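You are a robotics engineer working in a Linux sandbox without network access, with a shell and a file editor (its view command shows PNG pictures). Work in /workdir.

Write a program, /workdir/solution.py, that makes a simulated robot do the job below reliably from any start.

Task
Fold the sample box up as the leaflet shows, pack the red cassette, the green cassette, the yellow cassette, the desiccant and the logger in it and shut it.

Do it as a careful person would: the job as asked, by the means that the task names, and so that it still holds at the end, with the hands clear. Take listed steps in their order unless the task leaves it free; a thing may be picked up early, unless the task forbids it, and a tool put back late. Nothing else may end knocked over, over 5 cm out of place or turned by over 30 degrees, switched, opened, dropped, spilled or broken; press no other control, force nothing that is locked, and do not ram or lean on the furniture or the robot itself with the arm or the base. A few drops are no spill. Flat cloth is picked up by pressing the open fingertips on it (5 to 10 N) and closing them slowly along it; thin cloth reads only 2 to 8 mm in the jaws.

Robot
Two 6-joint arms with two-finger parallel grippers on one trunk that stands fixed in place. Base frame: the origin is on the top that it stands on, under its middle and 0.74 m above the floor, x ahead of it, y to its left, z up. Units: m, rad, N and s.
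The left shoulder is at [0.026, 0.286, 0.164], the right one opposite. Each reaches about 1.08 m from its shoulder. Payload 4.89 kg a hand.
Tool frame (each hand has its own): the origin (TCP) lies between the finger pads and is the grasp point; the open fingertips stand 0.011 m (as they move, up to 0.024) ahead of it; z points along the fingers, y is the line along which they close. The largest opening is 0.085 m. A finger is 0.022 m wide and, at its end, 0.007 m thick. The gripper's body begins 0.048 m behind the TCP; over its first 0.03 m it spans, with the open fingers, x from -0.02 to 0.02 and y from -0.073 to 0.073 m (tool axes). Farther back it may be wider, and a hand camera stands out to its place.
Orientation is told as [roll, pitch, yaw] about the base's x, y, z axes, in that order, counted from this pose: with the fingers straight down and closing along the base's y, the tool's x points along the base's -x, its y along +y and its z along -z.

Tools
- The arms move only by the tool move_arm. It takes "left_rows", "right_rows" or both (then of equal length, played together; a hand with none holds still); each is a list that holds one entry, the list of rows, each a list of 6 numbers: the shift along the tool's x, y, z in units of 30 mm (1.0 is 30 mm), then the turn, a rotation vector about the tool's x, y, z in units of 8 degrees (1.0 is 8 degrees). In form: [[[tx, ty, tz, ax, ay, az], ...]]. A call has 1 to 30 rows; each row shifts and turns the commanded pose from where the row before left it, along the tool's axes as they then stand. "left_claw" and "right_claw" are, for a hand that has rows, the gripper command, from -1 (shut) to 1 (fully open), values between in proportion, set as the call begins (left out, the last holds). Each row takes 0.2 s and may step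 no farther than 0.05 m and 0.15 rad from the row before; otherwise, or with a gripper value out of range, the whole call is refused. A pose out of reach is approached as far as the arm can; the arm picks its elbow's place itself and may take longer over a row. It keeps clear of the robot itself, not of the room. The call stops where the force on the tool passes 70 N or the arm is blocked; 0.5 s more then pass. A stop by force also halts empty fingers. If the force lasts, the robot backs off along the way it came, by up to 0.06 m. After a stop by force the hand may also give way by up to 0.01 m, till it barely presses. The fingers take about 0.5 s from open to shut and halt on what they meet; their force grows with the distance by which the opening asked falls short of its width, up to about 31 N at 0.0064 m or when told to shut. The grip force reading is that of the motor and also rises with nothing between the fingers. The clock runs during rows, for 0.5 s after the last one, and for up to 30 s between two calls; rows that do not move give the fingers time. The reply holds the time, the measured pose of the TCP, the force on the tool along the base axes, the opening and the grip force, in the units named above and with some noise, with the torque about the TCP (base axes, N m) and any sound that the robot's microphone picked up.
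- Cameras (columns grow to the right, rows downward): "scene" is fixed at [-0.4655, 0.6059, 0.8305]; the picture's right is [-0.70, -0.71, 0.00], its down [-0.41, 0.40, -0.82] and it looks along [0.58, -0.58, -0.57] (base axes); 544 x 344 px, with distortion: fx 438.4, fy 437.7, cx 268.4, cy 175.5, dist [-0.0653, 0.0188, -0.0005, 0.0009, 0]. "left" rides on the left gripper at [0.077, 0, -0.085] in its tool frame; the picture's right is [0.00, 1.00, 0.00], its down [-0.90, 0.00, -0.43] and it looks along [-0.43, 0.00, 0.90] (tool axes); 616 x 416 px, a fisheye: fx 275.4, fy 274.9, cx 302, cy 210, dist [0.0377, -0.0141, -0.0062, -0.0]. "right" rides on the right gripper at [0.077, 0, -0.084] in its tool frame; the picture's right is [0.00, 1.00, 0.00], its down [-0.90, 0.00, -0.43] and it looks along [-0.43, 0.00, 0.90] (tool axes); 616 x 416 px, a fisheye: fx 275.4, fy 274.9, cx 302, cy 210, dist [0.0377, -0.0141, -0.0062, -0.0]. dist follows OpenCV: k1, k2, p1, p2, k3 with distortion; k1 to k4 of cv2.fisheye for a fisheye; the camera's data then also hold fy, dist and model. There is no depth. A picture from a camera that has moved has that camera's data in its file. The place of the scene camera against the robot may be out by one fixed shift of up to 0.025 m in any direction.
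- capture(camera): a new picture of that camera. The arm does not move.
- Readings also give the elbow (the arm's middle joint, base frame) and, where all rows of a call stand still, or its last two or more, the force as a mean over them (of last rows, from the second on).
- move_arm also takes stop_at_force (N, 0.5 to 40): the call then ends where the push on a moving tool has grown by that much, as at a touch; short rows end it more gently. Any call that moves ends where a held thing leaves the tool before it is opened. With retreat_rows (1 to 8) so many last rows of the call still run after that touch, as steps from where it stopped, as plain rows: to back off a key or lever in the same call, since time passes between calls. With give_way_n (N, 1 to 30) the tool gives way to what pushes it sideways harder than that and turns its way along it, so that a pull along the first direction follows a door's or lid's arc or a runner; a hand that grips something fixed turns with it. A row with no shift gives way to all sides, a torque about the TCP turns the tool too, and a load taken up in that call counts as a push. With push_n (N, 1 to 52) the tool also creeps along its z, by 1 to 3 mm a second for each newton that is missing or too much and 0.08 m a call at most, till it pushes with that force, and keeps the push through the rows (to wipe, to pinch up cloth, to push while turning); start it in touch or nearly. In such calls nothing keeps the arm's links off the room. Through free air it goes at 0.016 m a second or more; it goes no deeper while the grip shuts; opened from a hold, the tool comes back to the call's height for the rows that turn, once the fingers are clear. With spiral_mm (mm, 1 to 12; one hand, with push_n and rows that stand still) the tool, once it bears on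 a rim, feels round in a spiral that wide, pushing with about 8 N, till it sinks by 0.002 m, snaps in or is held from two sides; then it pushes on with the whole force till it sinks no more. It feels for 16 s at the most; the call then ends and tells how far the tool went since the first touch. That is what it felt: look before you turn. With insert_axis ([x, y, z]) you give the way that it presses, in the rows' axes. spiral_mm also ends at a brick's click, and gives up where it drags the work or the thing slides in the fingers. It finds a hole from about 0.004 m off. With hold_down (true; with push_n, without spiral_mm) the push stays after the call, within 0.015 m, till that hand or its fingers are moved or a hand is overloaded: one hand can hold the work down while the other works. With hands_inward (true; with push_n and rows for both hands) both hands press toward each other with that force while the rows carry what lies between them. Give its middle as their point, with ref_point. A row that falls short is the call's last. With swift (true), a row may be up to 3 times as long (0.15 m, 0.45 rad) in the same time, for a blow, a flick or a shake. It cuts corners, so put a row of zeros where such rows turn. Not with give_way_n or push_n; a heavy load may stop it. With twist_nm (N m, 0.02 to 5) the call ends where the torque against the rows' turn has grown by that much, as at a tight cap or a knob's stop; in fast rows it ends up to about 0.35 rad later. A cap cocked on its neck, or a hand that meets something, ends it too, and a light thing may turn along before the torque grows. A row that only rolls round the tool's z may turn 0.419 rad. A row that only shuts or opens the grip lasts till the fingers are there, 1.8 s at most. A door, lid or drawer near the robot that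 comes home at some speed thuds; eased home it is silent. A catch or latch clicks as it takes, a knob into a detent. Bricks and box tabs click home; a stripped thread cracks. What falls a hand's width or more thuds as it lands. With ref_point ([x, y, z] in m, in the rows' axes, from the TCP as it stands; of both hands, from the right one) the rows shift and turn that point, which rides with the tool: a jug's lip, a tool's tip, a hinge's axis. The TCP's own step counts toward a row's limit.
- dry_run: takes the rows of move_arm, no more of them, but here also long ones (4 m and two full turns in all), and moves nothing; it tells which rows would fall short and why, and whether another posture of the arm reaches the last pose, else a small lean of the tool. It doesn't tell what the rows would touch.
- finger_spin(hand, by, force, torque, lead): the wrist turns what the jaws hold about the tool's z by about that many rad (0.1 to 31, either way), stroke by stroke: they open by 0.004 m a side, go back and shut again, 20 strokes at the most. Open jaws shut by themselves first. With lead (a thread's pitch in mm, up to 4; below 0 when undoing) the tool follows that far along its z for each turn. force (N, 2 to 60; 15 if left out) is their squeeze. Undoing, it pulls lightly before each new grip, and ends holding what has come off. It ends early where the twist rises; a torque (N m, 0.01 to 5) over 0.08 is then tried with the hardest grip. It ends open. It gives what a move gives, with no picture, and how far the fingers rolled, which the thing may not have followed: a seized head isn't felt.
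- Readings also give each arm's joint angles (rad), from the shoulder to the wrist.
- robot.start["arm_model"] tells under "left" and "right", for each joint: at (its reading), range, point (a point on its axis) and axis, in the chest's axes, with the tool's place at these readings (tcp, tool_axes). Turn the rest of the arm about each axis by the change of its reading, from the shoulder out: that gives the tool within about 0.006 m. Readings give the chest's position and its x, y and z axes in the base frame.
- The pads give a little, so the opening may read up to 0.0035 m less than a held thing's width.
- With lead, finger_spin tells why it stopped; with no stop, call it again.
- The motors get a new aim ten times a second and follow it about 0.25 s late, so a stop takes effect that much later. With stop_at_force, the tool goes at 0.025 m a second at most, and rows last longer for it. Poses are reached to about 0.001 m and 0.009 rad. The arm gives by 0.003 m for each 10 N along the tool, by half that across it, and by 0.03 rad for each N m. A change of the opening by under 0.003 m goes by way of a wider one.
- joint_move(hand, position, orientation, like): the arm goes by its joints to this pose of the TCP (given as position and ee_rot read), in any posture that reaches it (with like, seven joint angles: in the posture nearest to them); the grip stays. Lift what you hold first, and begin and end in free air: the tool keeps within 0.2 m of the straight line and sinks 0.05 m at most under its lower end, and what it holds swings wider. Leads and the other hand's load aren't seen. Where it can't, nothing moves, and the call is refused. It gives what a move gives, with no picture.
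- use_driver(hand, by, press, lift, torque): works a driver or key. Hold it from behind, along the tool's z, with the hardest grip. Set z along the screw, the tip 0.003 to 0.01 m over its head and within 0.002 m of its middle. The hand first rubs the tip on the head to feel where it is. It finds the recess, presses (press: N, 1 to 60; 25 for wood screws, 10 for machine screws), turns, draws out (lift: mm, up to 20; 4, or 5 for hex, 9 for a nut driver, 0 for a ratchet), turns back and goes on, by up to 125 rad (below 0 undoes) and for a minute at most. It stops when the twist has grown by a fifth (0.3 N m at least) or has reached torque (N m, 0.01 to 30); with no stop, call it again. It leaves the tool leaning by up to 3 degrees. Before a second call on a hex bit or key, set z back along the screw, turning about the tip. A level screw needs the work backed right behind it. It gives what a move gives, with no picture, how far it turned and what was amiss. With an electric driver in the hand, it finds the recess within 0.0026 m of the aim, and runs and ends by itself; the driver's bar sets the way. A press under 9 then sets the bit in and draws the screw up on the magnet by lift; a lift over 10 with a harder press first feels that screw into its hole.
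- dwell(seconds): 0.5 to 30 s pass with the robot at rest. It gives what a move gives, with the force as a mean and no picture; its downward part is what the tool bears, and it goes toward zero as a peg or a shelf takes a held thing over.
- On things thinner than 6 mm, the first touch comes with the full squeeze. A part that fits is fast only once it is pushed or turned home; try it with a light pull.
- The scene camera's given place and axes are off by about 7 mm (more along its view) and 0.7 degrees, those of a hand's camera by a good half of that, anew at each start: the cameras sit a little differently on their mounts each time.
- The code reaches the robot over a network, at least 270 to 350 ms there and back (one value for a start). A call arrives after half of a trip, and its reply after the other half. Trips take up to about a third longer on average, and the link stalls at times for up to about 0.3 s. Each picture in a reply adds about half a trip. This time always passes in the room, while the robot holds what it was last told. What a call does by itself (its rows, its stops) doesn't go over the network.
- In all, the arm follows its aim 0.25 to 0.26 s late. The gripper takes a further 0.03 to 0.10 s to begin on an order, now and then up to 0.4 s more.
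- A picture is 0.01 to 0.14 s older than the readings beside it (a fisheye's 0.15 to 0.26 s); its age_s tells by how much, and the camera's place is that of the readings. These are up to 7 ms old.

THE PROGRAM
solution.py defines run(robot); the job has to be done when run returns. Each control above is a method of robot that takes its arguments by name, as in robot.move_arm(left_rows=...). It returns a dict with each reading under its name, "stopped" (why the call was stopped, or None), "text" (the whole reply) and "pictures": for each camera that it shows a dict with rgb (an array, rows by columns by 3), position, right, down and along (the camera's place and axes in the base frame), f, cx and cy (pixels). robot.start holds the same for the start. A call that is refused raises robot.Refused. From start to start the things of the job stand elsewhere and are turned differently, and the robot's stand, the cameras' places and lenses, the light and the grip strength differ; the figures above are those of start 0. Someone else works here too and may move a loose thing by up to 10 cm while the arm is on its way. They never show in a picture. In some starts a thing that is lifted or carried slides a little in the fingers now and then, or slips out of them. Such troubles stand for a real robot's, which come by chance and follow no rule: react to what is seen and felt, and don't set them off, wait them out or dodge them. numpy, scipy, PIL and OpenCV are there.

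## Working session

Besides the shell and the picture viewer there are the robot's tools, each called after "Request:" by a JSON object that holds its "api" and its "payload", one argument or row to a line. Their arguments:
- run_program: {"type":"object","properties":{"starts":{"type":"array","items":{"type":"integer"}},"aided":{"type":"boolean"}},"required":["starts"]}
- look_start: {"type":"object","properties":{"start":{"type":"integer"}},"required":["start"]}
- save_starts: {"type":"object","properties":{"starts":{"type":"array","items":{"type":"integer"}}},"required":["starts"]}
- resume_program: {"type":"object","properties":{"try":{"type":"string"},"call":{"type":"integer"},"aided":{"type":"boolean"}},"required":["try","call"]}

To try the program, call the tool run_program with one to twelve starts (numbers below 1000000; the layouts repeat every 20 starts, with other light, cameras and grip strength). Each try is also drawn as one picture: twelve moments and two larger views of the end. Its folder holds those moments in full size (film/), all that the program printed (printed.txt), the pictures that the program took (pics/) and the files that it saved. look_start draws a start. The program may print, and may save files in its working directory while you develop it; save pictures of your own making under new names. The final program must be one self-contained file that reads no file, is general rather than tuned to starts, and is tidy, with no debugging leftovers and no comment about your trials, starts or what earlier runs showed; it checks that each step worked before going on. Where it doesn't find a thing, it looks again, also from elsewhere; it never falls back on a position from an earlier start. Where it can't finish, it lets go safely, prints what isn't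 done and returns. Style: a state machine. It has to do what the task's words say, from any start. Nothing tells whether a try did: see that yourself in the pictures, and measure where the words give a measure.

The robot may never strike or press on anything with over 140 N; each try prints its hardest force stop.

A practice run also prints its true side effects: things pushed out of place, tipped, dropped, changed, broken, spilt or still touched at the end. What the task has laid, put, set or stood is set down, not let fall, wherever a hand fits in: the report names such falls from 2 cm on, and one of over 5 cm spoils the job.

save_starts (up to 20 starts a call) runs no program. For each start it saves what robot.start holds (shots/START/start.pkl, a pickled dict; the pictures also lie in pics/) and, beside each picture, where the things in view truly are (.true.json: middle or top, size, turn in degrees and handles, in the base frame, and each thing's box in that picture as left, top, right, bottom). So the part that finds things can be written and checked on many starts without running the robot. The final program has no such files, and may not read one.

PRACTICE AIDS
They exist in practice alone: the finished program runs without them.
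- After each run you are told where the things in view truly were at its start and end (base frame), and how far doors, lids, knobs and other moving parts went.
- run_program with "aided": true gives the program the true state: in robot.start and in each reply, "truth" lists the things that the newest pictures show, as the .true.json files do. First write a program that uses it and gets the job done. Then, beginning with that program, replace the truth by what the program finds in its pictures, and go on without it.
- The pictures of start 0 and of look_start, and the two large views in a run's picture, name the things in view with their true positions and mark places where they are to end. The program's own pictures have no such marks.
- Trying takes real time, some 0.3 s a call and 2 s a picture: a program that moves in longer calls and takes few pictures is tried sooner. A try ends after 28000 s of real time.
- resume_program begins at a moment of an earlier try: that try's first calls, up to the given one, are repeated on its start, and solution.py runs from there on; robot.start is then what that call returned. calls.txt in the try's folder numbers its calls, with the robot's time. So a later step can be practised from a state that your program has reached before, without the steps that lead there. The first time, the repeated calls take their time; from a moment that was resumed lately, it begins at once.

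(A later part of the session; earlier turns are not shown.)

```bash
cd /workdir; wc -l src/*.py; cat src/e_arms.py
```

```text
   52 src/a_geom.py
   84 src/b_model.py
  190 src/c_vision.py
  163 src/d_items.py
  149 src/e_arms.py
  362 src/f_job.py
  456 src/g_states.py
 1456 total
# ---------------------------------------------------------------- the arms

class Trouble(Exception):
    """A step did not go as planned; the state machine clears the hands and tries again."""


class Slipped(Trouble):
    """A carried thing has left the fingers."""


class Arms:
    """Moves the hands through poses, each a pair of the TCP's position and the tool's axes."""

    WRIST_BACK, BASE_ROOM = 0.25, 0.272

    def __init__(self, robot):
        self.robot = robot
        self.reply = robot.start
        self.bases = {hand: np.array(robot.start['arm_model'][hand]['point'][0][:2]) for hand in HANDS}
        self.opening = {hand: robot.start[f'{hand}_opening'] for hand in HANDS}
        self.mounts = {hand: np.zeros(6) for hand in HANDS}
        self.aim = {hand: self.pose(hand) for hand in HANDS}
        self.clicks = 0

    def pose(self, hand):
        return np.array(self.reply[f'{hand}_position']), tool_axes(self.reply[f'{hand}_ee_rot'])

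    def tip(self, hand):
        position, axes = self.pose(hand)
        return position + axes[:, 2] * tip_ahead(self.width(hand))

    def force(self, hand):
        return np.array(self.reply[f'{hand}_force'])

    def width(self, hand):
        return self.reply[f'{hand}_opening']

    def view(self, hand):
        return View(hand, self.robot.capture(camera=hand)['pictures'][hand], self.mounts[hand])

    def wait(self, seconds):
        self.reply = self.robot.dwell(seconds=seconds)

    @staticmethod
    def azimuth(hand, axes):
        """The camera's bearing, counted the way that this hand's wrist can turn."""
        middle = SIDES[hand] * np.radians(135)
        return middle + wrap(np.arctan2(axes[1, 0], axes[0, 0]) - middle)

    def between(self, hand, start, end):
        """A function from 0..1 to the poses on the way, and the angle turned on it."""
        a, b = self.azimuth(hand, start[1]), self.azimuth(hand, end[1])
        lean = yawed(-a) @ start[1]
        change = Rotation.from_matrix(lean.T @ yawed(-b) @ end[1]).as_rotvec()

        def at(t):
            return start[0] + (end[0] - start[0]) * t, yawed(a + (b - a) * t) @ lean @ turn(change * t)
        return at, abs(b - a) + np.linalg.norm(change)

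    @staticmethod
    def rows(start, poses):
        rows = []
        for (p0, R0), (p1, R1) in zip([start] + poses, poses):
            row = np.r_[R0.T @ (p1 - p0) / 0.03, Rotation.from_matrix(R0.T @ R1).as_rotvec() / np.radians(8)]
            rows.append(row.round(7).tolist())
        return rows

    def steps(self, paths, step, angle=0.14):
        """Cut the hands' paths, of equally many poses, into equally many small steps."""
        dense = {hand: [] for hand in paths}
        last = {hand: self.aim[hand] for hand in paths}
        for poses in zip(*paths.values()):
            legs = {hand: self.between(hand, last[hand], pose) for hand, pose in zip(paths, poses)}
            count = max(max(np.linalg.norm(pose[0] - last[hand][0]) / step, legs[hand][1] / angle) for hand, pose in zip(paths, poses))
            count = max(1, int(np.ceil(count - 1e-6)))
            for hand, pose in zip(paths, poses):
                dense[hand] += [legs[hand][0](k / count) for k in range(1, count + 1)]
                last[hand] = pose
        return dense

    def move(self, paths, step=0.04, still=0, openings=None, touch=None, carrying=False):
        """Run the hands along paths.  With touch (N) the move ends at such a push, and True is returned."""
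        options = {} if touch is None else {'stop_at_force': touch}
        for hand, opening in (openings or {}).items():
            self.opening[hand] = opening
            options[f'{hand}_claw'] = float(np.clip(opening / 0.0425 - 1, -1, 1))
        dense = {hand: poses + poses[-1:] * still for hand, poses in self.steps(paths, step).items()}
        while any(dense.values()):
            now = {hand: poses[:30] for hand, poses in dense.items()}
            rows = {f'{hand}_rows': [self.rows(self.aim[hand], poses)] for hand, poses in now.items()}
            self.reply = self.robot.move_arm(**rows, **options)
            text, stopped = self.reply['text'], self.reply['stopped']
            self.clicks += sum(line.count('click') for line in text.splitlines() if 'heard' in line)
            if not stopped and 'out of reach' not in text:
                self.aim.update({hand: poses[-1] for hand, poses in now.items()})
                dense = {hand: poses[30:] for hand, poses in dense.items()}
                continue
            self.aim.update({hand: self.pose(hand) for hand in paths})
            if not stopped:
                raise Trouble('a pose is out of reach')
            if 'left the tool' in stopped:
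                if carrying:
                    raise Slipped(stopped)
                row = int(re.search(r'row (\d+)', text).group(1))
                dense = self.steps({hand: poses[row - 1:] for hand, poses in dense.items()}, step)
                continue
            if touch is not None and 'as was asked' in stopped:
                return True
            self.aim = {hand: self.pose(hand) for hand in HANDS}
            raise Trouble(stopped)
        return False

    def go(self, hand, *poses, opening=None, **options):
        return self.move({hand: list(poses)}, openings=None if opening is None else {hand: opening}, **options)

    def shift(self, hand, by, **options):
        position, axes = self.aim[hand]
        return self.go(hand, (position + by, axes), **options)

    def grip(self, hand, opening, still=4):
        self.go(hand, self.aim[hand], opening=opening, still=still)

    def route(self, hand, goal, height):
        """Up to height, across and round the arm's own base, and down to goal."""
        def raised(pose):
            return np.r_[pose[0][:2], max(pose[0][2], height)], pose[1]

        def from_base(pose):
            return (pose[0] - self.WRIST_BACK * pose[1][:, 2])[:2] - self.bases[hand]

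        start = raised(self.aim[hand])
        room = min(self.BASE_ROOM, np.linalg.norm(from_base(start)), np.linalg.norm(from_base(goal)))
        leg = self.between(hand, start, raised(goal))[0]
        poses = []
        for t in np.linspace(0, 1, 5):
            position, axes = leg(t)
            out = from_base((position, axes))
            lack = max(0., (room + 0.006 * (0 < t < 1)) / np.linalg.norm(out) - 1)
            poses.append((position + np.r_[out * lack, 0], axes))
        return poses + [goal]

    def travel(self, goals, height=0.15, **options):
        self.move({hand: self.route(hand, goal, height) for hand, goal in goals.items()}, step=0.048, **options)

    def can_reach(self, hand, *poses):
        dense = self.steps({hand: list(poses)}, step=0.3, angle=1.2)[hand]
        return 'short' not in self.robot.dry_run(**{f'{hand}_rows': [self.rows(self.aim[hand], dense)]})['text']
```

```bash
cd /workdir; cat src/f_job.py
```

```text
# ---------------------------------------------------------------- the job

OTHER = {'left': 'right', 'right': 'left'}
WORK_X, WORK_Y = 0.325, 0.275      # the box and the hands need the table up to here
GRIP_HEIGHT, CARRY_HEIGHT = 0.014, 0.15


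def pose(x, y, z, *lean):
    return np.array([x, y, z]), attitude(*lean)


def upright(hand, lean_x=0., lean_y=0.):
    """The hand's easiest attitude: its camera on its own side."""
    return attitude(90 * SIDES[hand], lean_x, lean_y)


def leading_corner(axes, out):
    """The point of the shut fingertips (tool axes) that leads when they push against the direction out."""
    ahead, down = axes.T @ -np.asarray(out, float), axes.T @ -UP
    way = np.where(np.abs(ahead) > 0.05, ahead, down)
    return np.clip(way / 0.05, -1, 1) * [0.011, 0.007, 0]


def require(condition, complaint):
    if not condition:
        raise Trouble(complaint)


class Bench:
    """What is known of the box and the things, and the basic moves in the box's frame."""

    def __init__(self, robot):
        self.arms = Arms(robot)
        self.items = packing_list()
        self.box = self.clutter = None
        self.locked = False      # the tabs are home, so the tray's walls no longer move
        self.working = []        # the hinges that the present step moves

    # ---- the box's frame

    def at(self, hand, point, axes, offset=(0, 0, 0), opening=None, box=None):
        """The pose that puts the fingertips' middle, plus offset (tool axes), on a point of the box's frame."""
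        box = box or self.box
        frame = yawed(box['yaw'])
        ahead = tip_ahead(self.arms.opening[hand] if opening is None else opening)
        return [box['x'], box['y'], 0] + frame @ (np.asarray(point, float) - axes @ (offset + ahead * UP)), frame @ axes

    def in_box(self, place):
        return (yawed(-self.box['yaw']) @ np.r_[place[:2] - np.array([self.box['x'], self.box['y']]), 0])[:2]

    def push(self, hand):
        """The force on the hand, in the box's axes."""
        return yawed(-self.box['yaw']) @ self.arms.force(hand)

    def step_by(self, hand, by, **options):
        return self.arms.shift(hand, yawed(self.box['yaw']) @ by, **options)

    def gently(self, hand, poses, step, limit=9.):
        """Go from pose to pose, feeling after each that nothing is jammed."""
        for goal in poses:
            self.arms.go(hand, goal, step=step, still=1)
            require(np.linalg.norm(self.arms.force(hand)) < limit, 'the card is jammed')

    # ---- looking

    def read_box(self, views, scans=None):
        """Fit the box to the views.  scans gives the expected angles of hinges that have moved."""
        scans = scans or {}
        box = {**self.box, **scans}
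        loose = {name: 8. if name in scans else 4. for name in HINGES if (box[name] or name in scans) and not (self.locked and name in TRAY)}
        for shift in (0, 0.03, 0.12):
            if shift:
                box = search_box(views, box, shift, 5 * shift, step=0.01 if shift < 0.1 else 0.02)
            box = fit_box(views, box, POSE_SPREADS)[0]
            for name, expected in list(scans.items()) * min(len(scans), 2):
                box[name] = min(np.arange(0, 121, 5.), key=lambda angle: 2 * abs(angle - expected)
                                + sum(view.mismatch({**box, name: angle}) for view in views))
            box, matched, errors = fit_box(views, box, {**POSE_SPREADS, **loose}, reaches=(9, 6, 4, 3))
            if matched > 0.55 and max(errors['x'], errors['y']) < 0.002:
                self.box = box
                return True
        return False

    def stand_back(self, side=0.):
        """Both hands go where their cameras overlook the box."""
        arms, y = self.arms, self.box['y']
        goals = {'left': pose(0.27 + side, min(y + 0.1, 0.21), 0.19 + side, 45 + 1000 * side, 10, 10),
                 'right': pose(0.27, max(y - 0.2 + side, -0.26), 0.2 + side, -45 - 1000 * side, 10, -5)}
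        for hand in HANDS:
            arms.travel({hand: goals[hand]}, self.headroom(), still=1)
        arms.move({hand: [goals[hand]] for hand in HANDS}, still=2, openings={hand: 0.085 for hand in HANDS})

    def headroom(self):
        return max(CARRY_HEIGHT, rim_points(self.box)[0][..., 2].max() + 0.05)

    def look(self, scans=None):
        """Find the box with both cameras, from a second place too if need be.  Returns the views."""
        views = []
        for side in (0., 0.04):
            self.stand_back(side)
            views += [self.arms.view(hand) for hand in HANDS]
            if self.read_box(views, scans):
                return views
        raise Trouble('the box is not to be seen as it should be')

    def glance(self, hand):
        """Check with one camera, from where it is, that the box has stayed; follow it if it has crept."""
        view = self.arms.view(hand)
        loose = {name: 3. for name in HINGES if self.box[name] and not self.locked}
        box, matched, _ = fit_box([view], self.box, {'x': 0.002, 'y': 0.002, 'yaw': 0.01, **loose}, reaches=(9, 6, 4, 3))
        if matched > 0.5:
            self.box = box
        else:
            found = search_box([view], self.box, 0.1, 0.5)
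            require(view.mismatch(found) > 0.6 * view.mismatch(self.box), 'the box has moved')

    # ---- moves on the card

    def come_down(self, hand, point, axes, opening=0., offset=(0, 0, 0)):
        """Go above a point and down to it; nothing should be in the way."""
        def over(z):
            return self.at(hand, [*point[:2], z], axes, offset, opening)
        self.arms.travel({hand: over(max(0.075, point[2]))}, self.headroom(), openings={hand: opening})
        require(not self.arms.go(hand, over(point[2]), touch=7), 'something is in the way of the fingers')

    def hold(self, hand, X, Y, axes, depth=0.012):
        """Press the card on the table with shut fingers."""
        self.come_down(hand, [X, Y, 0.014], axes)
        self.arms.go(hand, self.at(hand, [X, Y, 0.005 - depth], axes), step=0.004, still=2)
        require(self.push(hand)[2] > 8, 'the holding hand presses on nothing')

    def lift_off(self, hand):
        self.step_by(hand, [0, 0, 0.02], step=0.01)

    def slide(self, hand, point, axes, goal, step):
        """Take the card that the fingers have at point to goal (x, y, yaw)."""
        start = np.array([self.box[key] for key in POSE_SPREADS])
        boxes = [{**self.box, **dict(zip(POSE_SPREADS, start + (goal - start) * t))} for t in (0.25, 0.5, 0.75, 1)]
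        self.arms.go(hand, *[self.at(hand, point, axes, box=box) for box in boxes], step=step, still=1)
        self.box = boxes[-1]

    def bring_to(self, x, y, pinch_y, tolerance=0.006):
        """Carry the box by its left side to a place where both hands reach the next crease."""
        for _ in range(3):
            if np.hypot(self.box['x'] - x, self.box['y'] - y) < tolerance and abs(self.box['yaw']) < 0.05:
                return
            point = [SIDE_X + polar(0.02, self.box['left side'])[0], pinch_y, 0.028]
            self.come_down('left', point, upright('left'), opening=0.045)
            self.arms.go('left', self.at('left', point, upright('left'), opening=0), opening=0, still=4)
            if 0.001 < self.arms.width('left') < 0.008:
                self.slide('left', point, upright('left'), np.array([x, y, 0]), 0.02)
            self.arms.grip('left', 0.045, still=3)
            self.look()
        require(np.hypot(self.box['x'] - x, self.box['y'] - y) < 2 * tolerance, 'the box does not follow the hand')

    def crease_frame(self, hand, crease, out, axes):
        """A function for poses of the leading fingertip corner: so far out from a crease, so high."""
        crease, out = np.array([*crease, 0.]), np.array([*out, 0.])

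        def place(distance, height, axes=axes):
            return self.at(hand, crease + out * distance + height * UP, axes, leading_corner(axes, out), opening=0)
        return place

    def lift_edge(self, hand, crease, out, length, axes, force, top):
        """Push on the cut edge of a flat panel from the table and take it up by friction, to the angle top."""
        place = self.crease_frame(hand, crease, out, axes)
        self.come_down(hand, [*(np.array(crease) + np.array(out) * (length + 0.007)), 0.007], axes, offset=leading_corner(axes, [*out, 0]))
        self.arms.go(hand, place(length + 0.007, -0.002), step=0.002, still=1)
        stiffness = 3500.
        reach = length - force / stiffness
        for _ in range(4):
            self.arms.go(hand, place(reach, -0.002), step=0.003, still=2)
            felt = self.push(hand)[:2] @ out
            if felt > force - 2:
                break
            reach -= (force - felt) / stiffness
        require(felt > force / 2, 'the fingers do not meet the edge')
        self.arms.go(hand, *[place(*polar(reach, angle)) for angle in range(0, top + 1, 5)], step=0.01)
        return place

    def fold_panel(self, hand, name, crease, over, axes, second_axes=None, rest=0.):
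        """Start a panel by its edge, get under it and fold it past its place, to over, since it springs back."""
        arms, (_, hinge, out, outline) = self.arms, PANELS[name]
        length = max(np.subtract(outline, hinge) @ out)
        radius = length - 0.011
        place = self.crease_frame(hand, crease, out, axes)
        if self.box[name] < 17:
            self.lift_edge(hand, crease, out, length, axes, 15, 40)
        else:
            arms.travel({hand: place(length + 0.008, 0.075)}, self.headroom(), openings={hand: 0})
        axes = axes if second_axes is None else second_axes

        def behind(angle):
            return place(*(polar(radius, angle) + polar(CARD / 2, angle - 90) + [0, CARD / 2]), axes)

        arms.go(hand, place(length + 0.008, 0.028), place(length + 0.008, 0.015, axes), place(length + 0.008, 0.0025, axes), step=0.015, still=1)
        arms.go(hand, place(length - 0.003, 0.0025, axes), *map(behind, np.linspace(25, over, int((over - 25) / 10) + 2)), step=0.01, still=2)
        if rest:
            arms.wait(rest)
        arms.go(hand, *map(behind, np.linspace(over, 100, 4)), place(0.015, radius + 0.005, axes), place(0.02, 0.09, axes), step=0.015)

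    def fold_ear(self, hand, side, end):
        axes = upright(hand)

        def place(angle, behind=0.011, height=0.018):
            out, across = polar(0.042, angle), polar(behind, angle)
            return [side * (SIDE_X - out[1] + across[0]), end * (EAR_Y + out[0] + across[1]), height]

        def sweep(*angles):
            return [self.at(hand, place(angle), axes) for angle in np.linspace(*angles)]

        self.come_down(hand, place(0, 0.035), axes)
        self.arms.go(hand, *sweep(0, 170, 15), step=0.012, still=5)
        self.arms.go(hand, *sweep(170, 80, 5), self.at(hand, place(80, 0.015, 0.09), axes), step=0.02)

    # ---- picking and placing, all by the left hand

    def others(self, item):
        return [other for other in self.items if other is not item and other.place is not None]

    @staticmethod
    def holding(item, place, azimuth, lean, level=0., width=None):
        """The pose that has the item at place between the pads, the hand leaning about their closing line."""
        axes = yawed(np.radians(azimuth)) @ attitude(0, lean)
        height = level + max(item.height - 0.017, 0.004 + 0.011 * abs(np.sin(np.radians(lean)))) + 0.006
        return np.r_[place, height] - axes[:, 2] * (tip_ahead(width or item.width) - 0.006), axes

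    @staticmethod
    def above(goal, height=CARRY_HEIGHT):
        return np.r_[goal[0][:2], height], goal[1]

    def grasps(self, item, place, leans=(0, -6, 6, -11, 11, -16, 16, -22, 22, -28, 28), turned=None):
        """Ways to have the item at place, as (azimuth, lean, width), the least crowded first."""
        ways = [(azimuth, item.width) for azimuth in range(0, 271, 15)]
        if item.oblong and turned is None:
            ways = [(np.degrees(item.yaw) % 90 + 90 * k, 0.056 if (k + np.degrees(item.yaw) // 90) % 2 else item.width) for k in range(-1, 4)]
        elif turned:
            ways = [(azimuth, turned) for azimuth, _ in ways]
        rated = []
        for azimuth, width in ways:
            for lean in leans:
                position, axes = self.holding(item, place, azimuth, lean, width=width)
                wrist = (position - Arms.WRIST_BACK * axes[:, 2])[:2] - self.arms.bases['left']
                if np.linalg.norm(wrist) < Arms.BASE_ROOM - 0.004 or not -25 < azimuth < 290:
                    continue
                crowding = self.clutter.crowding(position + hand_outline(width + 0.016) @ axes.T, self.others(item))
                awkward = (lean / 20) ** 2 + 0.3 * ((azimuth - 100) / 100) ** 2 + 2 * (width > item.width)
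                rated.append((crowding * 1e6 + awkward, azimuth, lean, width))
        return [entry[1:] for entry in sorted(rated)]

    def gate(self, goal):
        """A pose above goal but back from the wall and the leaflet, where the hand is free to turn."""
        position, axes = self.above(goal)
        free = np.array([min(position[0], self.clutter.wall - 0.12), max(position[1], 0.02) if position[0] > 0.28 else position[1], position[2]])
        return free, axes

    def go_over(self, goal, opening=None, carrying=False):
        arms = self.arms
        here = arms.aim['left']
        leaving = [self.above(here, max(here[0][2], CARRY_HEIGHT))]
        if here[0][2] < 0.2:
            leaving.append(self.gate(here))
        arms.go('left', *leaving, carrying=carrying)
        arms.go('left', *arms.route('left', self.gate(goal), CARRY_HEIGHT), self.above(goal), opening=opening, still=1, carrying=carrying)

    def reachable(self, item, place, ways):
        for azimuth, lean, width in ways[:40]:
            goal = self.holding(item, place, azimuth, lean, width=width)
            if self.arms.can_reach('left', *self.arms.route('left', self.gate(goal), CARRY_HEIGHT)[-2:], self.above(goal), goal):
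                return azimuth, lean, width
        return None

    def level_of(self, item):
        return CARD if self.box and np.abs(self.in_box(item.place)).max() < SIDE_X else 0.

    def seek(self, item):
        """Look for an item all over the table."""
        wall = self.clutter.wall
        last = np.clip(item.place, [0.2, 0.], [wall - 0.13, 0.25])
        self.go_over(pose(*last, CARRY_HEIGHT, 90), opening=0.085)
        views = []
        for goal in [pose(*last, 0.22, 90), pose(*last, 0.22, 180)] + self.survey_poses(wall):
            self.arms.travel({'left': goal}, 0.22, still=1)
            views.append(self.arms.view('left'))
            if len(views) > 1 and item.find(views, agreeing=2):
                return
        raise Trouble(f'the {item.name} is not to be seen')

    @staticmethod
    def survey_poses(wall):
        return [pose(wall - 0.13, 0., 0.32, 150), pose(wall - 0.085, 0.12, 0.24, 180, -5),
                pose(wall - 0.13, 0.34, 0.22, 170), pose(wall - 0.14, 0.12, 0.24, 60)]

    def pick(self, item):
        """Take an item up; returns the hand's lean and the width held."""
        arms, tried = self.arms, []
        for _ in range(7):
            planned = item.place
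            way = self.reachable(item, planned, [way for way in self.grasps(item, planned)
                                                 if all(abs(way[0] - old[0]) > 20 or abs(way[1] - old[1]) > 7 for old in tried)])
            require(way, f'the {item.name} is out of reach')
            azimuth, lean, width = way
            self.go_over(self.holding(item, planned, azimuth, lean, width=width), opening=min(width + 0.03, 0.085))
            yaw = item.yaw
            if not item.find([arms.view('left')], self.level_of(item), near=planned):
                self.seek(item)
                continue
            twist = np.degrees(wrap(2 * (item.yaw - yaw)) / 2) * item.oblong
            if np.linalg.norm(item.place - planned) > 0.008 or abs(twist) > 10:
                continue
            goal = self.holding(item, item.place, azimuth + twist, lean, self.level_of(item), width)
            arms.go('left', self.above(goal, goal[0][2] + 0.09), opening=width + 0.016, still=1)
            arms.go('left', goal, touch=4)
            if arms.pose('left')[0][2] < goal[0][2] + 0.007:
                arms.grip('left', 0)
                if abs(arms.width('left') - width) < 0.007:
                    return lean, width
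                arms.grip('left', width + 0.016)
            else:
                tried.append(way)
        raise Trouble(f'the {item.name} cannot be grasped')

    def carry(self, item, goal):
        """Take the held item to above goal."""
        try:
            self.go_over(goal, carrying=True)
            require(self.arms.width('left') > 0.02, 'the fingers are empty')
        finally:
            item.place = self.arms.tip('left')[:2]

    def set_down(self, item, goal, width):
        """Lower the held item till it stands, and let go.  If something is in its way, keep it and return False."""
        arms = self.arms
        arms.go('left', self.above(goal), self.above(goal, goal[0][2] + 0.065), carrying=True)
        item.place = goal[0][:2] + goal[1][:2, 2] * (tip_ahead(width) - 0.006)
        item.yaw = np.arctan2(goal[1][1, 1], goal[1][0, 1]) + np.pi / 2 * (width == item.width)
        arms.go('left', self.above(goal, goal[0][2] - 0.0015), touch=3, carrying=True)
        stands = arms.pose('left')[0][2] < goal[0][2] + 0.014
        if stands:
            arms.grip('left', width + 0.009)
        arms.go('left', self.above(goal), carrying=not stands)
        return stands

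    def park(self, item, lean, width):
        """Set the held item down on free table, outside the space that the box needs."""
        clutter = self.clutter
        places = clutter.places[::2, ::2][clutter.known[::2, ::2]]
        places = places[((places[:, 0] > WORK_X + 0.012) | (places[:, 1] > WORK_Y + 0.012)) & (places[:, 0] < clutter.wall - 0.075)
                        & (places[:, 1] > 0) & (places[:, 1] < 0.44) & (np.linalg.norm(places - self.arms.bases['left'], axis=1) > 0.285)]
        posts = clutter.obstacles(self.others(item), 0.012)
        room = (np.linalg.norm(places[:, None] - posts[:, :2], axis=2) - posts[:, 2] - 0.2 * posts[:, 3]).min(1)
        rating = np.minimum(room, 0.055) - 0.03 * np.linalg.norm(places - [0.33, 0.3], axis=1)
        for place in places[np.argsort(-rating)[:60:6]]:
            way = self.reachable(item, place, self.grasps(item, place, [lean], width)[:6])
            if way:
                goal = self.holding(item, place, way[0], lean, width=width)
                self.carry(item, goal)
                if self.set_down(item, goal, width):
                    return
        raise Trouble('there is no free place on the table')
```

```bash
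cd /workdir; head -c 29000 src/g_states.py
```

```text
FRONT = ['front wall', 'wall top', 'inner wall']
BLANK_STATION = np.array([0.1, -0.162, 0.])


def springback(name):
    """The angle that a panel comes to rest at after it was folded, and the least that will do."""
    rests = {'side': (74, 55), 'ear': (88, 55), 'front wall': (42, 22), 'wall top': (25, -10), 'inner wall': (2, -10),
             'wing': (88, 72), 'flap': (57, 40)}
    return next(angles for kind, angles in rests.items() if name.endswith(kind))


class Job(Bench):
    """The state machine.  Each state returns the name of the next; a state that meets Trouble is run again."""

    TRIES, MOST_STATES = 5, 70

    def run(self):
        state, failures, shaken = 'survey', {}, False
        for _ in range(self.MOST_STATES):
            try:
                if shaken and self.clutter:
                    self.look({name: self.box[name] for name in self.working})
                shaken = False
                state = getattr(self, state)()
            except (Trouble, self.arms.robot.Refused) as trouble:
                shaken = True
                failures[state] = failures.get(state, 0) + 1
                print(f'{state}: {trouble}')
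                self.let_go()
            if state is None:
                print('The box is folded, packed and shut.')
                return
            if failures.get(state, 0) >= self.TRIES:
                break
        print(f'Not done: {state.replace("_", " ")} and what follows it.')

    def let_go(self):
        """Put down what is held, loosen the fingers and draw both hands up."""
        arms = self.arms
        arms.aim = {hand: arms.pose(hand) for hand in HANDS}
        for hand in HANDS:
            try:
                if arms.opening[hand] == 0 and arms.width(hand) > 0.001:
                    if arms.width(hand) > 0.025:
                        arms.shift(hand, -UP * max(arms.tip(hand)[2] - 0.004, 0), touch=3)
                    arms.grip(hand, min(arms.width(hand) + 0.02, 0.085))
                arms.shift(hand, UP * max(0.2 - arms.pose(hand)[0][2], 0.01), step=0.015)
            except Trouble as trouble:
                print(f'drawing the {hand} hand up: {trouble}')

    def still_to_fold(self, *names):
        """Note the hinges that a step works on; returns those of them that are not folded far enough yet."""
        self.working = list(names)
        return [name for name in names if self.box[name] < springback(name)[1]]

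    def check_folds(self):
        self.look({name: springback(name)[0] for name in self.working})
        lacking = self.still_to_fold(*self.working)
        require(not lacking, f'not folded far enough: {", ".join(lacking)}')

    # ---- getting ready

    def survey(self):
        """Find the blank and calibrate both cameras on it, then map the table."""
        arms = self.arms

        def views(hand, poses, height=0.19):
            taken = []
            for goal in poses:
                arms.travel({hand: goal}, height, still=1)
                taken.append(arms.view(hand))
            return taken

        arms.travel({'left': pose(0.3, 0.15, 0.3, 180), 'right': pose(0.28, -0.13, 0.3, -180)}, 0.38, openings={hand: 0.085 for hand in HANDS})
        right = views('right', [pose(0.2, -0.13, 0.19, -180, 15), pose(0.16, -0.1, 0.19, -90), pose(0.2, -0.15, 0.19, -20)])
        self.rest_right()
        left = views('left', [pose(0.2, -0.13, 0.19, 180, 15), pose(0.16, -0.16, 0.19, 90), pose(0.2, -0.1, 0.19, 20)])
        box = search_box(left + right, flat_box(0.15, -0.12), 0.22, np.pi)
        box, matched, _ = fit_box(left + right, box, POSE_SPREADS, arms.mounts)
        require(matched > 0.7, 'the blank is not found')
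        self.box = box
        left += views('left', [pose(0.24, 0.08, 0.22, 90), pose(0.33, -0.03, 0.24, 160), pose(0.36, 0.18, 0.22, 120), pose(0.37, 0.32, 0.24, 140)])
        wall = find_wall(left)
        left += views('left', self.survey_poses(wall), 0.22)
        for item in self.items:
            require(item.find(left + right, agreeing=2), f'the {item.name} is not found')
        self.clutter = Clutter(left, wall, self.items)
        return 'clear_the_way'

    def rest_right(self):
        goal = pose(0.36, -0.35, 0.38, -90)
        if np.linalg.norm(self.arms.aim['right'][0] - goal[0]) > 0.02:
            self.arms.travel({'right': goal}, 0.38)

    def clear_the_way(self):
        for item in self.items:
            if item.place[0] < WORK_X and item.place[1] < WORK_Y:
                self.park(item, *self.pick(item))
        self.go_over(pose(0.27, 0.1, CARRY_HEIGHT, 90), opening=0.085)
        return 'square_the_blank'

    def squared(self):
        return np.all(np.abs([self.box[key] for key in POSE_SPREADS] - BLANK_STATION) < [0.022, 0.02, 0.17])

    def square_the_blank(self):
        """Slide the blank under the open fingertips to where both hands reach its left side."""
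        goal, axes = BLANK_STATION, upright('left')
        self.look()
        for _ in range(7):
            if self.squared():
                return 'fold_left_side'
            here = np.array([self.box[key] for key in POSE_SPREADS])
            aim = here + (goal - here) * [1.1, 1.1, 1.25]
            ends = [self.box, {**self.box, **dict(zip(POSE_SPREADS, aim))}]
            points = [(X, Y) for X in np.linspace(-0.06, 0.06, 7) for Y in (-0.06, -0.03, 0, 0.03, 0.06, 0.11)]
            point = min(points, key=lambda p: max(np.linalg.norm(self.at('left', [*p, 0], axes, box=box)[0][:2] - [0.17, -0.1]) for box in ends))
            self.come_down('left', [*point, 0.012], axes, opening=0.085)
            self.arms.go('left', self.at('left', [*point, -0.003], axes), step=0.005, still=2)
            if abs(aim[2] - here[2]) > 0.15:
                self.slide('left', [*point, -0.003], axes, (here + aim) / 2 + [0, 0.04, 0], 0.012)
            self.slide('left', [*point, -0.003], axes, aim, 0.012)
            self.lift_off('left')
            self.box = search_box([self.arms.view('left')], {**self.box, **dict(zip(POSE_SPREADS, goal))}, 0.02, 0.2, 0.01)
            self.look()
        raise Trouble('the blank does not slide into place')

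    # ---- the leaflet's steps

    def fold_left_side(self):
        if self.still_to_fold('left side'):
            if not self.squared():
                return 'square_the_blank'
            self.hold('right', -0.035, 0.045, upright('right', -6))
            self.glance('left')
            self.fold_panel('left', 'left side', (SIDE_X, 0.055), 134, attitude(180, 0, 10), upright('left', 0, 10), rest=5)
            self.lift_off('right')
            self.check_folds()
        return 'fold_right_side'

    def fold_right_side(self):
        if self.still_to_fold('right side'):
            self.bring_to(0.16, -0.18, 0.05, 0.012)
            axes = attitude(-180, 0, -4)
            self.arms.travel({'right': self.at('right', [-0.14, 0.05, 0.12], axes)})
            self.hold('left', 0.03, 0.06, upright('left', 8, 14))
            self.glance('right')
            self.fold_panel('right', 'right side', (-SIDE_X, 0.055), 134, axes, rest=5)
            self.lift_off('left')
            self.check_folds()
        return 'fold_back_ears'

    def fold_ears(self, hand, end, sign, hold_y, depth):
        ears = self.still_to_fold(f'left {end} ear', f'right {end} ear')
        if ears:
            self.bring_to(0.165, -0.02, 0.05)
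            self.hold(OTHER[hand], 0, hold_y, upright(OTHER[hand], 0, 14 * SIDES[OTHER[hand]]), depth)
            self.glance(hand)
            for name in ears:
                self.fold_ear(hand, SIDES[name.split()[0]], sign)
            self.lift_off(OTHER[hand])
            self.check_folds()

    def fold_back_ears(self):
        self.fold_ears('right', 'back', -1, 0.05, 0.008)
        return 'fold_front_ears'

    def fold_front_ears(self):
        self.fold_ears('left', 'front', 1, -0.045, 0.012)
        return 'raise_front_wall'

    def raise_front_wall(self):
        """The long panel's edge bends the wall top first; a finger under that then takes the whole wall up."""
        arms, axes = self.arms, attitude(0, 5)
        if self.still_to_fold(*FRONT):
            self.bring_to(0.165, -0.02, -0.03, 0.009)
            self.hold('right', 0, -0.045, upright('right', 0, -14))
            self.glance('left')
            place = self.crease_frame('left', (0, END_Y), (0, 1), upright('left', 5))
            if self.box['front wall'] + self.box['wall top'] < 15:
                self.lift_edge('left', (0, END_Y), (0, 1), FRONT_LENGTH, upright('left', 5), 9, 30)
                arms.go('left', place(0.078, 0.055), place(0.069, 0.055), step=0.008, still=2)
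                arms.go('left', place(0.1, 0.045), place(0.115, 0.035), step=0.015)
            else:
                arms.travel({'left': place(0.115, 0.05)}, openings={'left': 0})
            arc = [(0.095, 15), (0.089, 30), (0.086, 45), (0.085, 60), (0.085, 75), (0.085, 90), (0.085, 105), (0.085, 112)]
            arms.go('left', place(0.115, 0.02, axes), place(0.115, 0.006, axes), step=0.015)
            arms.go('left', place(0.105, 0.006, axes), *[place(*polar(*point) + [0, CARD / 2], axes) for point in arc], step=0.01, still=2)
            arms.go('left', place(0, 0.09, axes), place(0.05, 0.085, axes), place(0.08, 0.07, axes), place(0.1, 0.07, axes), step=0.02)
            self.lift_off('right')
            self.check_folds()
        return 'roll_front_wall'

    def rolled(self):
        return self.box['front wall'] > 75 and self.box['wall top'] + self.box['inner wall'] > 140

    def roll_front_wall(self):
        """Roll the front wall over the ears, pinch it flat and press its tabs home."""
        arms, axes = self.arms, attitude(0)

        def inner_finger(point, opening, thickness=0.):
            offset = axes.T @ [0, -opening / 2 - thickness, 0]
            return self.at('left', [0, END_Y + point[0], point[1]], axes, offset, opening)

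        def astride(Y, z, opening):
            return self.at('left', [0, Y, z], axes, opening=opening)

        if self.rolled():
            return 'press_tabs'
        self.bring_to(0.165, -0.02, -0.03, 0.015)
        arms.clicks = 0
        # Pressing on the back ears draws the sides upright and holds the box.
        self.come_down('right', [0, -EAR_Y, 0.062], upright('right'), opening=0.085)
        arms.go('right', self.at('right', [0, -EAR_Y, 0.032], upright('right')), step=0.004, still=2)
        require(self.push('right')[2] > 2.5, 'the fingers miss the back ears')
        self.box.update({name: 90. for name in TRAY if name not in FRONT})
        self.working = FRONT + ['left side', 'right side']
        self.glance('left')
        start = self.box['front wall'] - 12
        self.come_down('left', [0, END_Y + 0.125 + 0.032, polar(0.085, start)[1]], axes, opening=0.05)
        sweep = [polar(0.085, angle) + [0, CARD / 2] for angle in np.linspace(start, 90, 5)]
        sweep += [polar(0.037, angle) + [-0.003, WALL] for angle in (110, 130, 150, 170)]
        arms.go('left', *[inner_finger(point, 0.05, 0.007) for point in sweep], step=0.01)
        for angle, opening in ((190, 0.05), (205, 0.045), (220, 0.04), (235, 0.032), (250, 0.024), (260, 0.016)):
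            arms.go('left', inner_finger(polar(0.034, angle) + [-0.0075, WALL], opening), opening=opening, step=0.005, still=2)
        arms.go('left', astride(END_Y - 0.014, 0.02, 0.032), opening=0.032, still=2)
        arms.go('left', astride(END_Y - 0.014, 0.007, 0.032), step=0.005, still=2)
        arms.go('left', astride(END_Y - 0.008, 0.006, 0.01), opening=0, step=0.003, still=4)
        arms.go('left', astride(END_Y - 0.003, 0.006, 0.01), step=0.003, still=4)
        require(0.006 < arms.width('left') < 0.012, 'the inner wall has not come down')
        arms.grip('left', 0.04, still=2)
        self.step_by('left', [0, 0, 0.08])
        self.box.update({'front wall': 90., 'wall top': 77., 'inner wall': 102.})
        return 'press_tabs'

    def press_tabs(self):
        arms, axes = self.arms, attitude(0, 5)
        if not self.rolled():
            return 'roll_front_wall'
        for X in (0, 0.04, -0.04):
            self.come_down('left', [X, END_Y - 0.005, 0.062], axes)
            arms.go('left', self.at('left', [X, END_Y - 0.005, 0.046], axes), step=0.003, still=3)
            self.step_by('left', [0, 0, 0.04])
            if arms.clicks >= 2:
                break
        self.lift_off('right')
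        require(arms.clicks >= 2, 'the tabs have not clicked home')
        self.box.update({name: 90. for name in TRAY})
        self.locked, self.working = True, []
        self.look()
        return 'crease_back_wall'

    def crease_back_wall(self):
        """With the lid held flat, swing the tray up against the back wall, and lay it down again."""
        arms, axes, length = self.arms, upright('left', 12), 2 * END_Y + CARD / 2
        self.bring_to(0.168, 0.1, -0.03)
        self.hold('right', 0.03, -0.24, upright('right', 4, -4))
        self.glance('left')
        place = self.lift_edge('left', (0.03, -END_Y), (0, 1), length, axes, 10, 40)
        rising = ((48, 0.004), (55, 0.006), (62, 0.011), (70, 0.019), (80, 0.023), (93, 0.023))
        arms.go('left', *[place(*polar(length - inward, angle)) for angle, inward in rising], step=0.012, still=4)
        arms.go('left', *[place(*polar(length - 0.021, angle)) for angle in (80, 70, 60, 50, 40)], place(0.17, 0.09), place(0.19, 0.09), step=0.012)

        def on_wall_top(angle, gap=0.):
            Y, z = polar(0.17, angle) + polar(WALL + gap, angle + 90) + [-END_Y, CARD / 2]
            return self.at('left', [0.03, Y, z], axes)

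        arms.go('left', place(0.19, 0.19), on_wall_top(45, 0.01), still=1)
        view = arms.view('left')
        standing = min(range(0, 50, 5), key=lambda tilt: view.mismatch({**self.box, 'tilt': tilt, 'back wall': tilt}))
        arms.go('left', *map(on_wall_top, range(40, -1, -10)), step=0.015, still=3)
        arms.go('left', *map(on_wall_top, (10, 20, 35)), step=0.015)
        self.lift_off('right')
        self.look({'back wall': 1})
        require(standing >= 10, 'the crease of the back wall has not given')
        return 'fold_left_wing'

    def fold_left_wing(self):
        if self.still_to_fold('left wing'):
            self.bring_to(0.138, 0.11, -0.03)
            self.hold('right', -0.05, -0.232, upright('right', -10))
            self.glance('left')
            self.fold_panel('left', 'left wing', (WING_X, -0.228), 160, attitude(180, 0, 10), upright('left', 0, 10), rest=5)
            self.lift_off('right')
            self.check_folds()
        return 'fold_right_wing'

    def fold_right_wing(self):
        if self.still_to_fold('right wing'):
            self.bring_to(0.138, 0.11, -0.03, 0.009)
            axes = attitude(-180, 0, -4)
            self.arms.travel({'right': self.at('right', [-0.14, -0.232, 0.12], axes)})
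            self.hold('left', 0.035, -0.228, upright('left', 8, 14))
            self.glance('right')
            self.fold_panel('right', 'right wing', (-WING_X, -0.232), 160, axes, rest=5)
            self.lift_off('left')
            self.check_folds()
        return 'fold_flap'

    def fold_flap(self):
        """The flap is creased only partly: its spring against the front wall is what keeps the lid down."""
        if self.still_to_fold('flap'):
            self.bring_to(0.175, 0.1, -0.03)
            self.hold('left', 0, -0.165, upright('left', 4, 10))
            self.glance('right')
            self.fold_panel('right', 'flap', (0.03, FLAP_Y), 118, upright('right', 15))
            self.lift_off('left')
            self.check_folds()
        return 'pack'

    # ---- packing

    def slot_pose(self, item, lean):
        slot = self.at('left', [*item.slot, 0], attitude(0))[0][:2]
        return self.holding(item, slot, np.degrees(self.box['yaw']), lean, CARD)

    def lies_well(self, item):
        """Whether the item is in the box, clear of where the wings and the flap go."""
        X, Y = self.in_box(item.place)
        reach = np.abs(item.shape @ yawed(item.yaw - self.box['yaw']).T).max(0)[:2] if item.oblong else [item.width / 2] * 2
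        return abs(X) + reach[0] < 0.074 and -0.082 < Y - reach[1] and Y + reach[1] < 0.056

    def pack(self):
        """Pack the next item.  One that can only be had askew is first set down where it can be taken squarely."""
        self.working = []
        item = next((item for item in self.items if not item.packed), None)
        if item is None:
            return 'check_packing'
        self.bring_to(0.175, 0.1, -0.03, 0.025)
        self.rest_right()
        for _ in range(3):
            lean, width = self.pick(item)
            if abs(lean) <= 12 and width == item.width:
                self.carry(item, self.slot_pose(item, lean))
                if self.read_box([self.arms.view('left')]) and self.set_down(item, self.slot_pose(item, lean), width):
                    item.packed = True
                    return 'pack'
            self.park(item, lean, width)
        raise Trouble(f'the {item.name} does not go into the box')

    def check_packing(self):
        views = []
        for goal in (self.at('left', [-0.03, -0.01, 0.16], attitude(0)), self.at('left', [0, -0.04, 0.16], upright('left'))):
            self.arms.travel({'left': goal}, openings={'left': 0.085}, still=2)
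            views.append(self.arms.view('left'))
        require(self.read_box(views), 'the box is not to be seen')
        for item in self.items:
            if not item.find(views, CARD, near=self.slot_pose(item, 0)[0][:2]):
                self.seek(item)
            item.packed = self.lies_well(item)
        return 'shut' if all(item.packed for item in self.items) else 'pack'

    # ---- shutting

    def shut(self):
        self.working = ['back wall', 'lid', 'flap']
        if self.box['lid'] > 84 and self.box['back wall'] > 80:
            return 'stand_clear'
        self.look()
        self.bring_to(0.175, 0.105, -0.03, 0.012)
        self.pinch_front()
        if self.box['back wall'] < 20:
            self.start_lid()
        self.raise_lid()
        self.tuck_flap()
        self.box.update({'back wall': 89., 'lid': 91., 'flap': 88.})
        self.arms.wait(5)
        self.look({'lid': 90, 'back wall': 89})
        require(self.box['lid'] > 84 and self.box['back wall'] > 80, 'the lid has not stayed shut')
        return 'stand_clear'

    def stand_clear(self):
        self.arms.move({hand: [self.above(self.arms.aim[hand], 0.3)] for hand in HANDS})
        return None

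    def pinch_front(self):
        arms, axes = self.arms, attitude(0, 30)
        arms.travel({'left': self.at('left', [0.075, EAR_Y, 0.085], axes, opening=0)}, openings={'left': 0.04})
        require(not arms.go('left', self.at('left', [0.045, EAR_Y, 0.03], axes, opening=0), touch=7), 'something is in the way of the fingers')
        arms.grip('left', 0)
        require(0.006 < arms.width('left') < 0.014, 'the front wall is not in the fingers')
        self.glance('right')

    def start_lid(self):
        """Lift the lid by a fingertip on its flap, so that it stays up far enough to get under."""
        axes, length = upright('right', 15), -END_Y - FLAP_Y + CARD / 2 - 0.001
        place = self.crease_frame('right', (0.035, -END_Y), (0, -1), axes)

        def on_flap(angle, gap=0.):
            return place(*(polar(length + gap, angle) + polar(0.018, angle + 90) + [0, CARD / 2]))

        self.arms.travel({'right': on_flap(2, 0.045)}, openings={'right': 0})
        self.arms.go('right', on_flap(2), step=0.008, still=1)
        self.gently('right', map(on_flap, range(10, 89, 13)), 0.012)
        self.arms.go('right', *map(on_flap, range(78, 29, -8)), on_flap(26, 0.04), step=0.012, still=2)
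        self.box['back wall'] = 29.

    def raise_lid(self):
        """Push the back wall up by way of the lid, and the lid on over the box."""
        arms = self.arms
        place = self.crease_frame('right', (0.02, -END_Y), (0, -1), upright('right', 12))

        def under(angle, gap=0.):
            return place(*(polar(-END_Y - FLAP_Y, angle) + [gap, -0.022]))

        def behind(angle):
            part = min(angle / 60, 1)
            axes = upright('right', 12 - 12 * part, -15 * part)
            Y, z = polar(0.14 - 0.03 * part, 90 - angle) + polar(CARD / 2, 180 - angle) + [-END_Y, WALL]
            return self.at('right', [0, Y, z], axes, leading_corner(axes, [0, -1, 0]))

        out, up = polar(WALL, self.box['back wall']) + polar(LID_LENGTH, self.box['back wall'] + self.box['lid'])
        first = np.clip(np.degrees(np.arctan2(up, out)) - 14, 15, 70)
        if arms.opening['right']:
            arms.travel({'right': under(first, 0.04)}, self.headroom(), openings={'right': 0})
        arms.go('right', under(first, 0.04), under(first, 0.002))
        arms.go('right', *map(under, np.linspace(first, 85, 8)[1:]), step=0.015)
        self.gently('right', map(behind, (5, 15, 25, 35)), 0.01)
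        arms.grip('left', 0.04)
        arms.shift('left', -0.06 * arms.aim['left'][1][:, 2])
        arms.go('left', self.at('left', [0.07, 0.14, 0.15], upright('left', 18, 10), opening=0), opening=0)
        self.gently('right', map(behind, (45, 55, 60, 65)), 0.01)
        self.box.update({'back wall': 90., 'lid': 62.})
        view = arms.view('left')
        box, matched, _ = fit_box([view], self.box, {'x': 0.003, 'y': 0.008, 'yaw': 0.02, 'lid': 4., 'flap': 6.})
        require(matched > 0.5 and box['lid'] > 45, 'the lid has not come over')
        self.box = box

    def tuck_flap(self):
        """The left fingertip bends the flap in and takes it down behind the front wall; the right one backs the box."""
        arms, X = self.arms, 0.025
        axes, back = upright('left', 18, 10), upright('right', 0, -15)

        def on_flap(lid, flap, along=0.018):
            Y, z = [-END_Y, WALL] + polar(LID_LENGTH, lid) + polar(along, lid - flap) + polar(CARD / 2, lid - flap + 90)
            return self.at('left', [X, Y, z], axes, leading_corner(axes, [0, 1, 0]) * [1, 0, 0])

        def behind(Y, z):
            return self.at('right', [X, Y, z], back, leading_corner(back, [0, -1, 0]) * [1, 0, 0])

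        arms.go('left', on_flap(28, 30, 0.025))
        self.gently('left', [on_flap(28, 66)], 0.004)
        self.step_by('right', [0, -0.015, 0.015], step=0.005)
        arms.go('right', behind(-0.11, 0.1), behind(-0.11, 0.04))
        self.gently('right', [behind(-END_Y - 0.001, 0.04)], 0.004)
        self.gently('left', [on_flap(*angles) for angles in ((28, 80), (26, 92), (22, 104), (18, 106), (14, 106), (11, 104), (9, 102), (7.5, 100))], 0.004, 12)
        self.step_by('left', [0, 0.012, 0.001], step=0.002, still=2)
        self.step_by('left', [0, 0.012, 0.01], step=0.005)
        arms.go('left', self.at('left', [X, 0.11, 0.11], axes), self.at('left', [X, 0.06, 0.11], axes), step=0.02)
        arms.go('left', self.at('left', [X, 0.06, 0.054], axes), touch=8, step=0.004)
        arms.wait(2)
        self.step_by('right', [0, -0.02, 0], step=0.005)
        self.step_by('left', [0, 0, 0.03], step=0.004)


def run(robot):
    Job(robot).run()
```

```bash
cd /workdir; tail -c +29001 src/g_states.py
```

```text
(no output)
```

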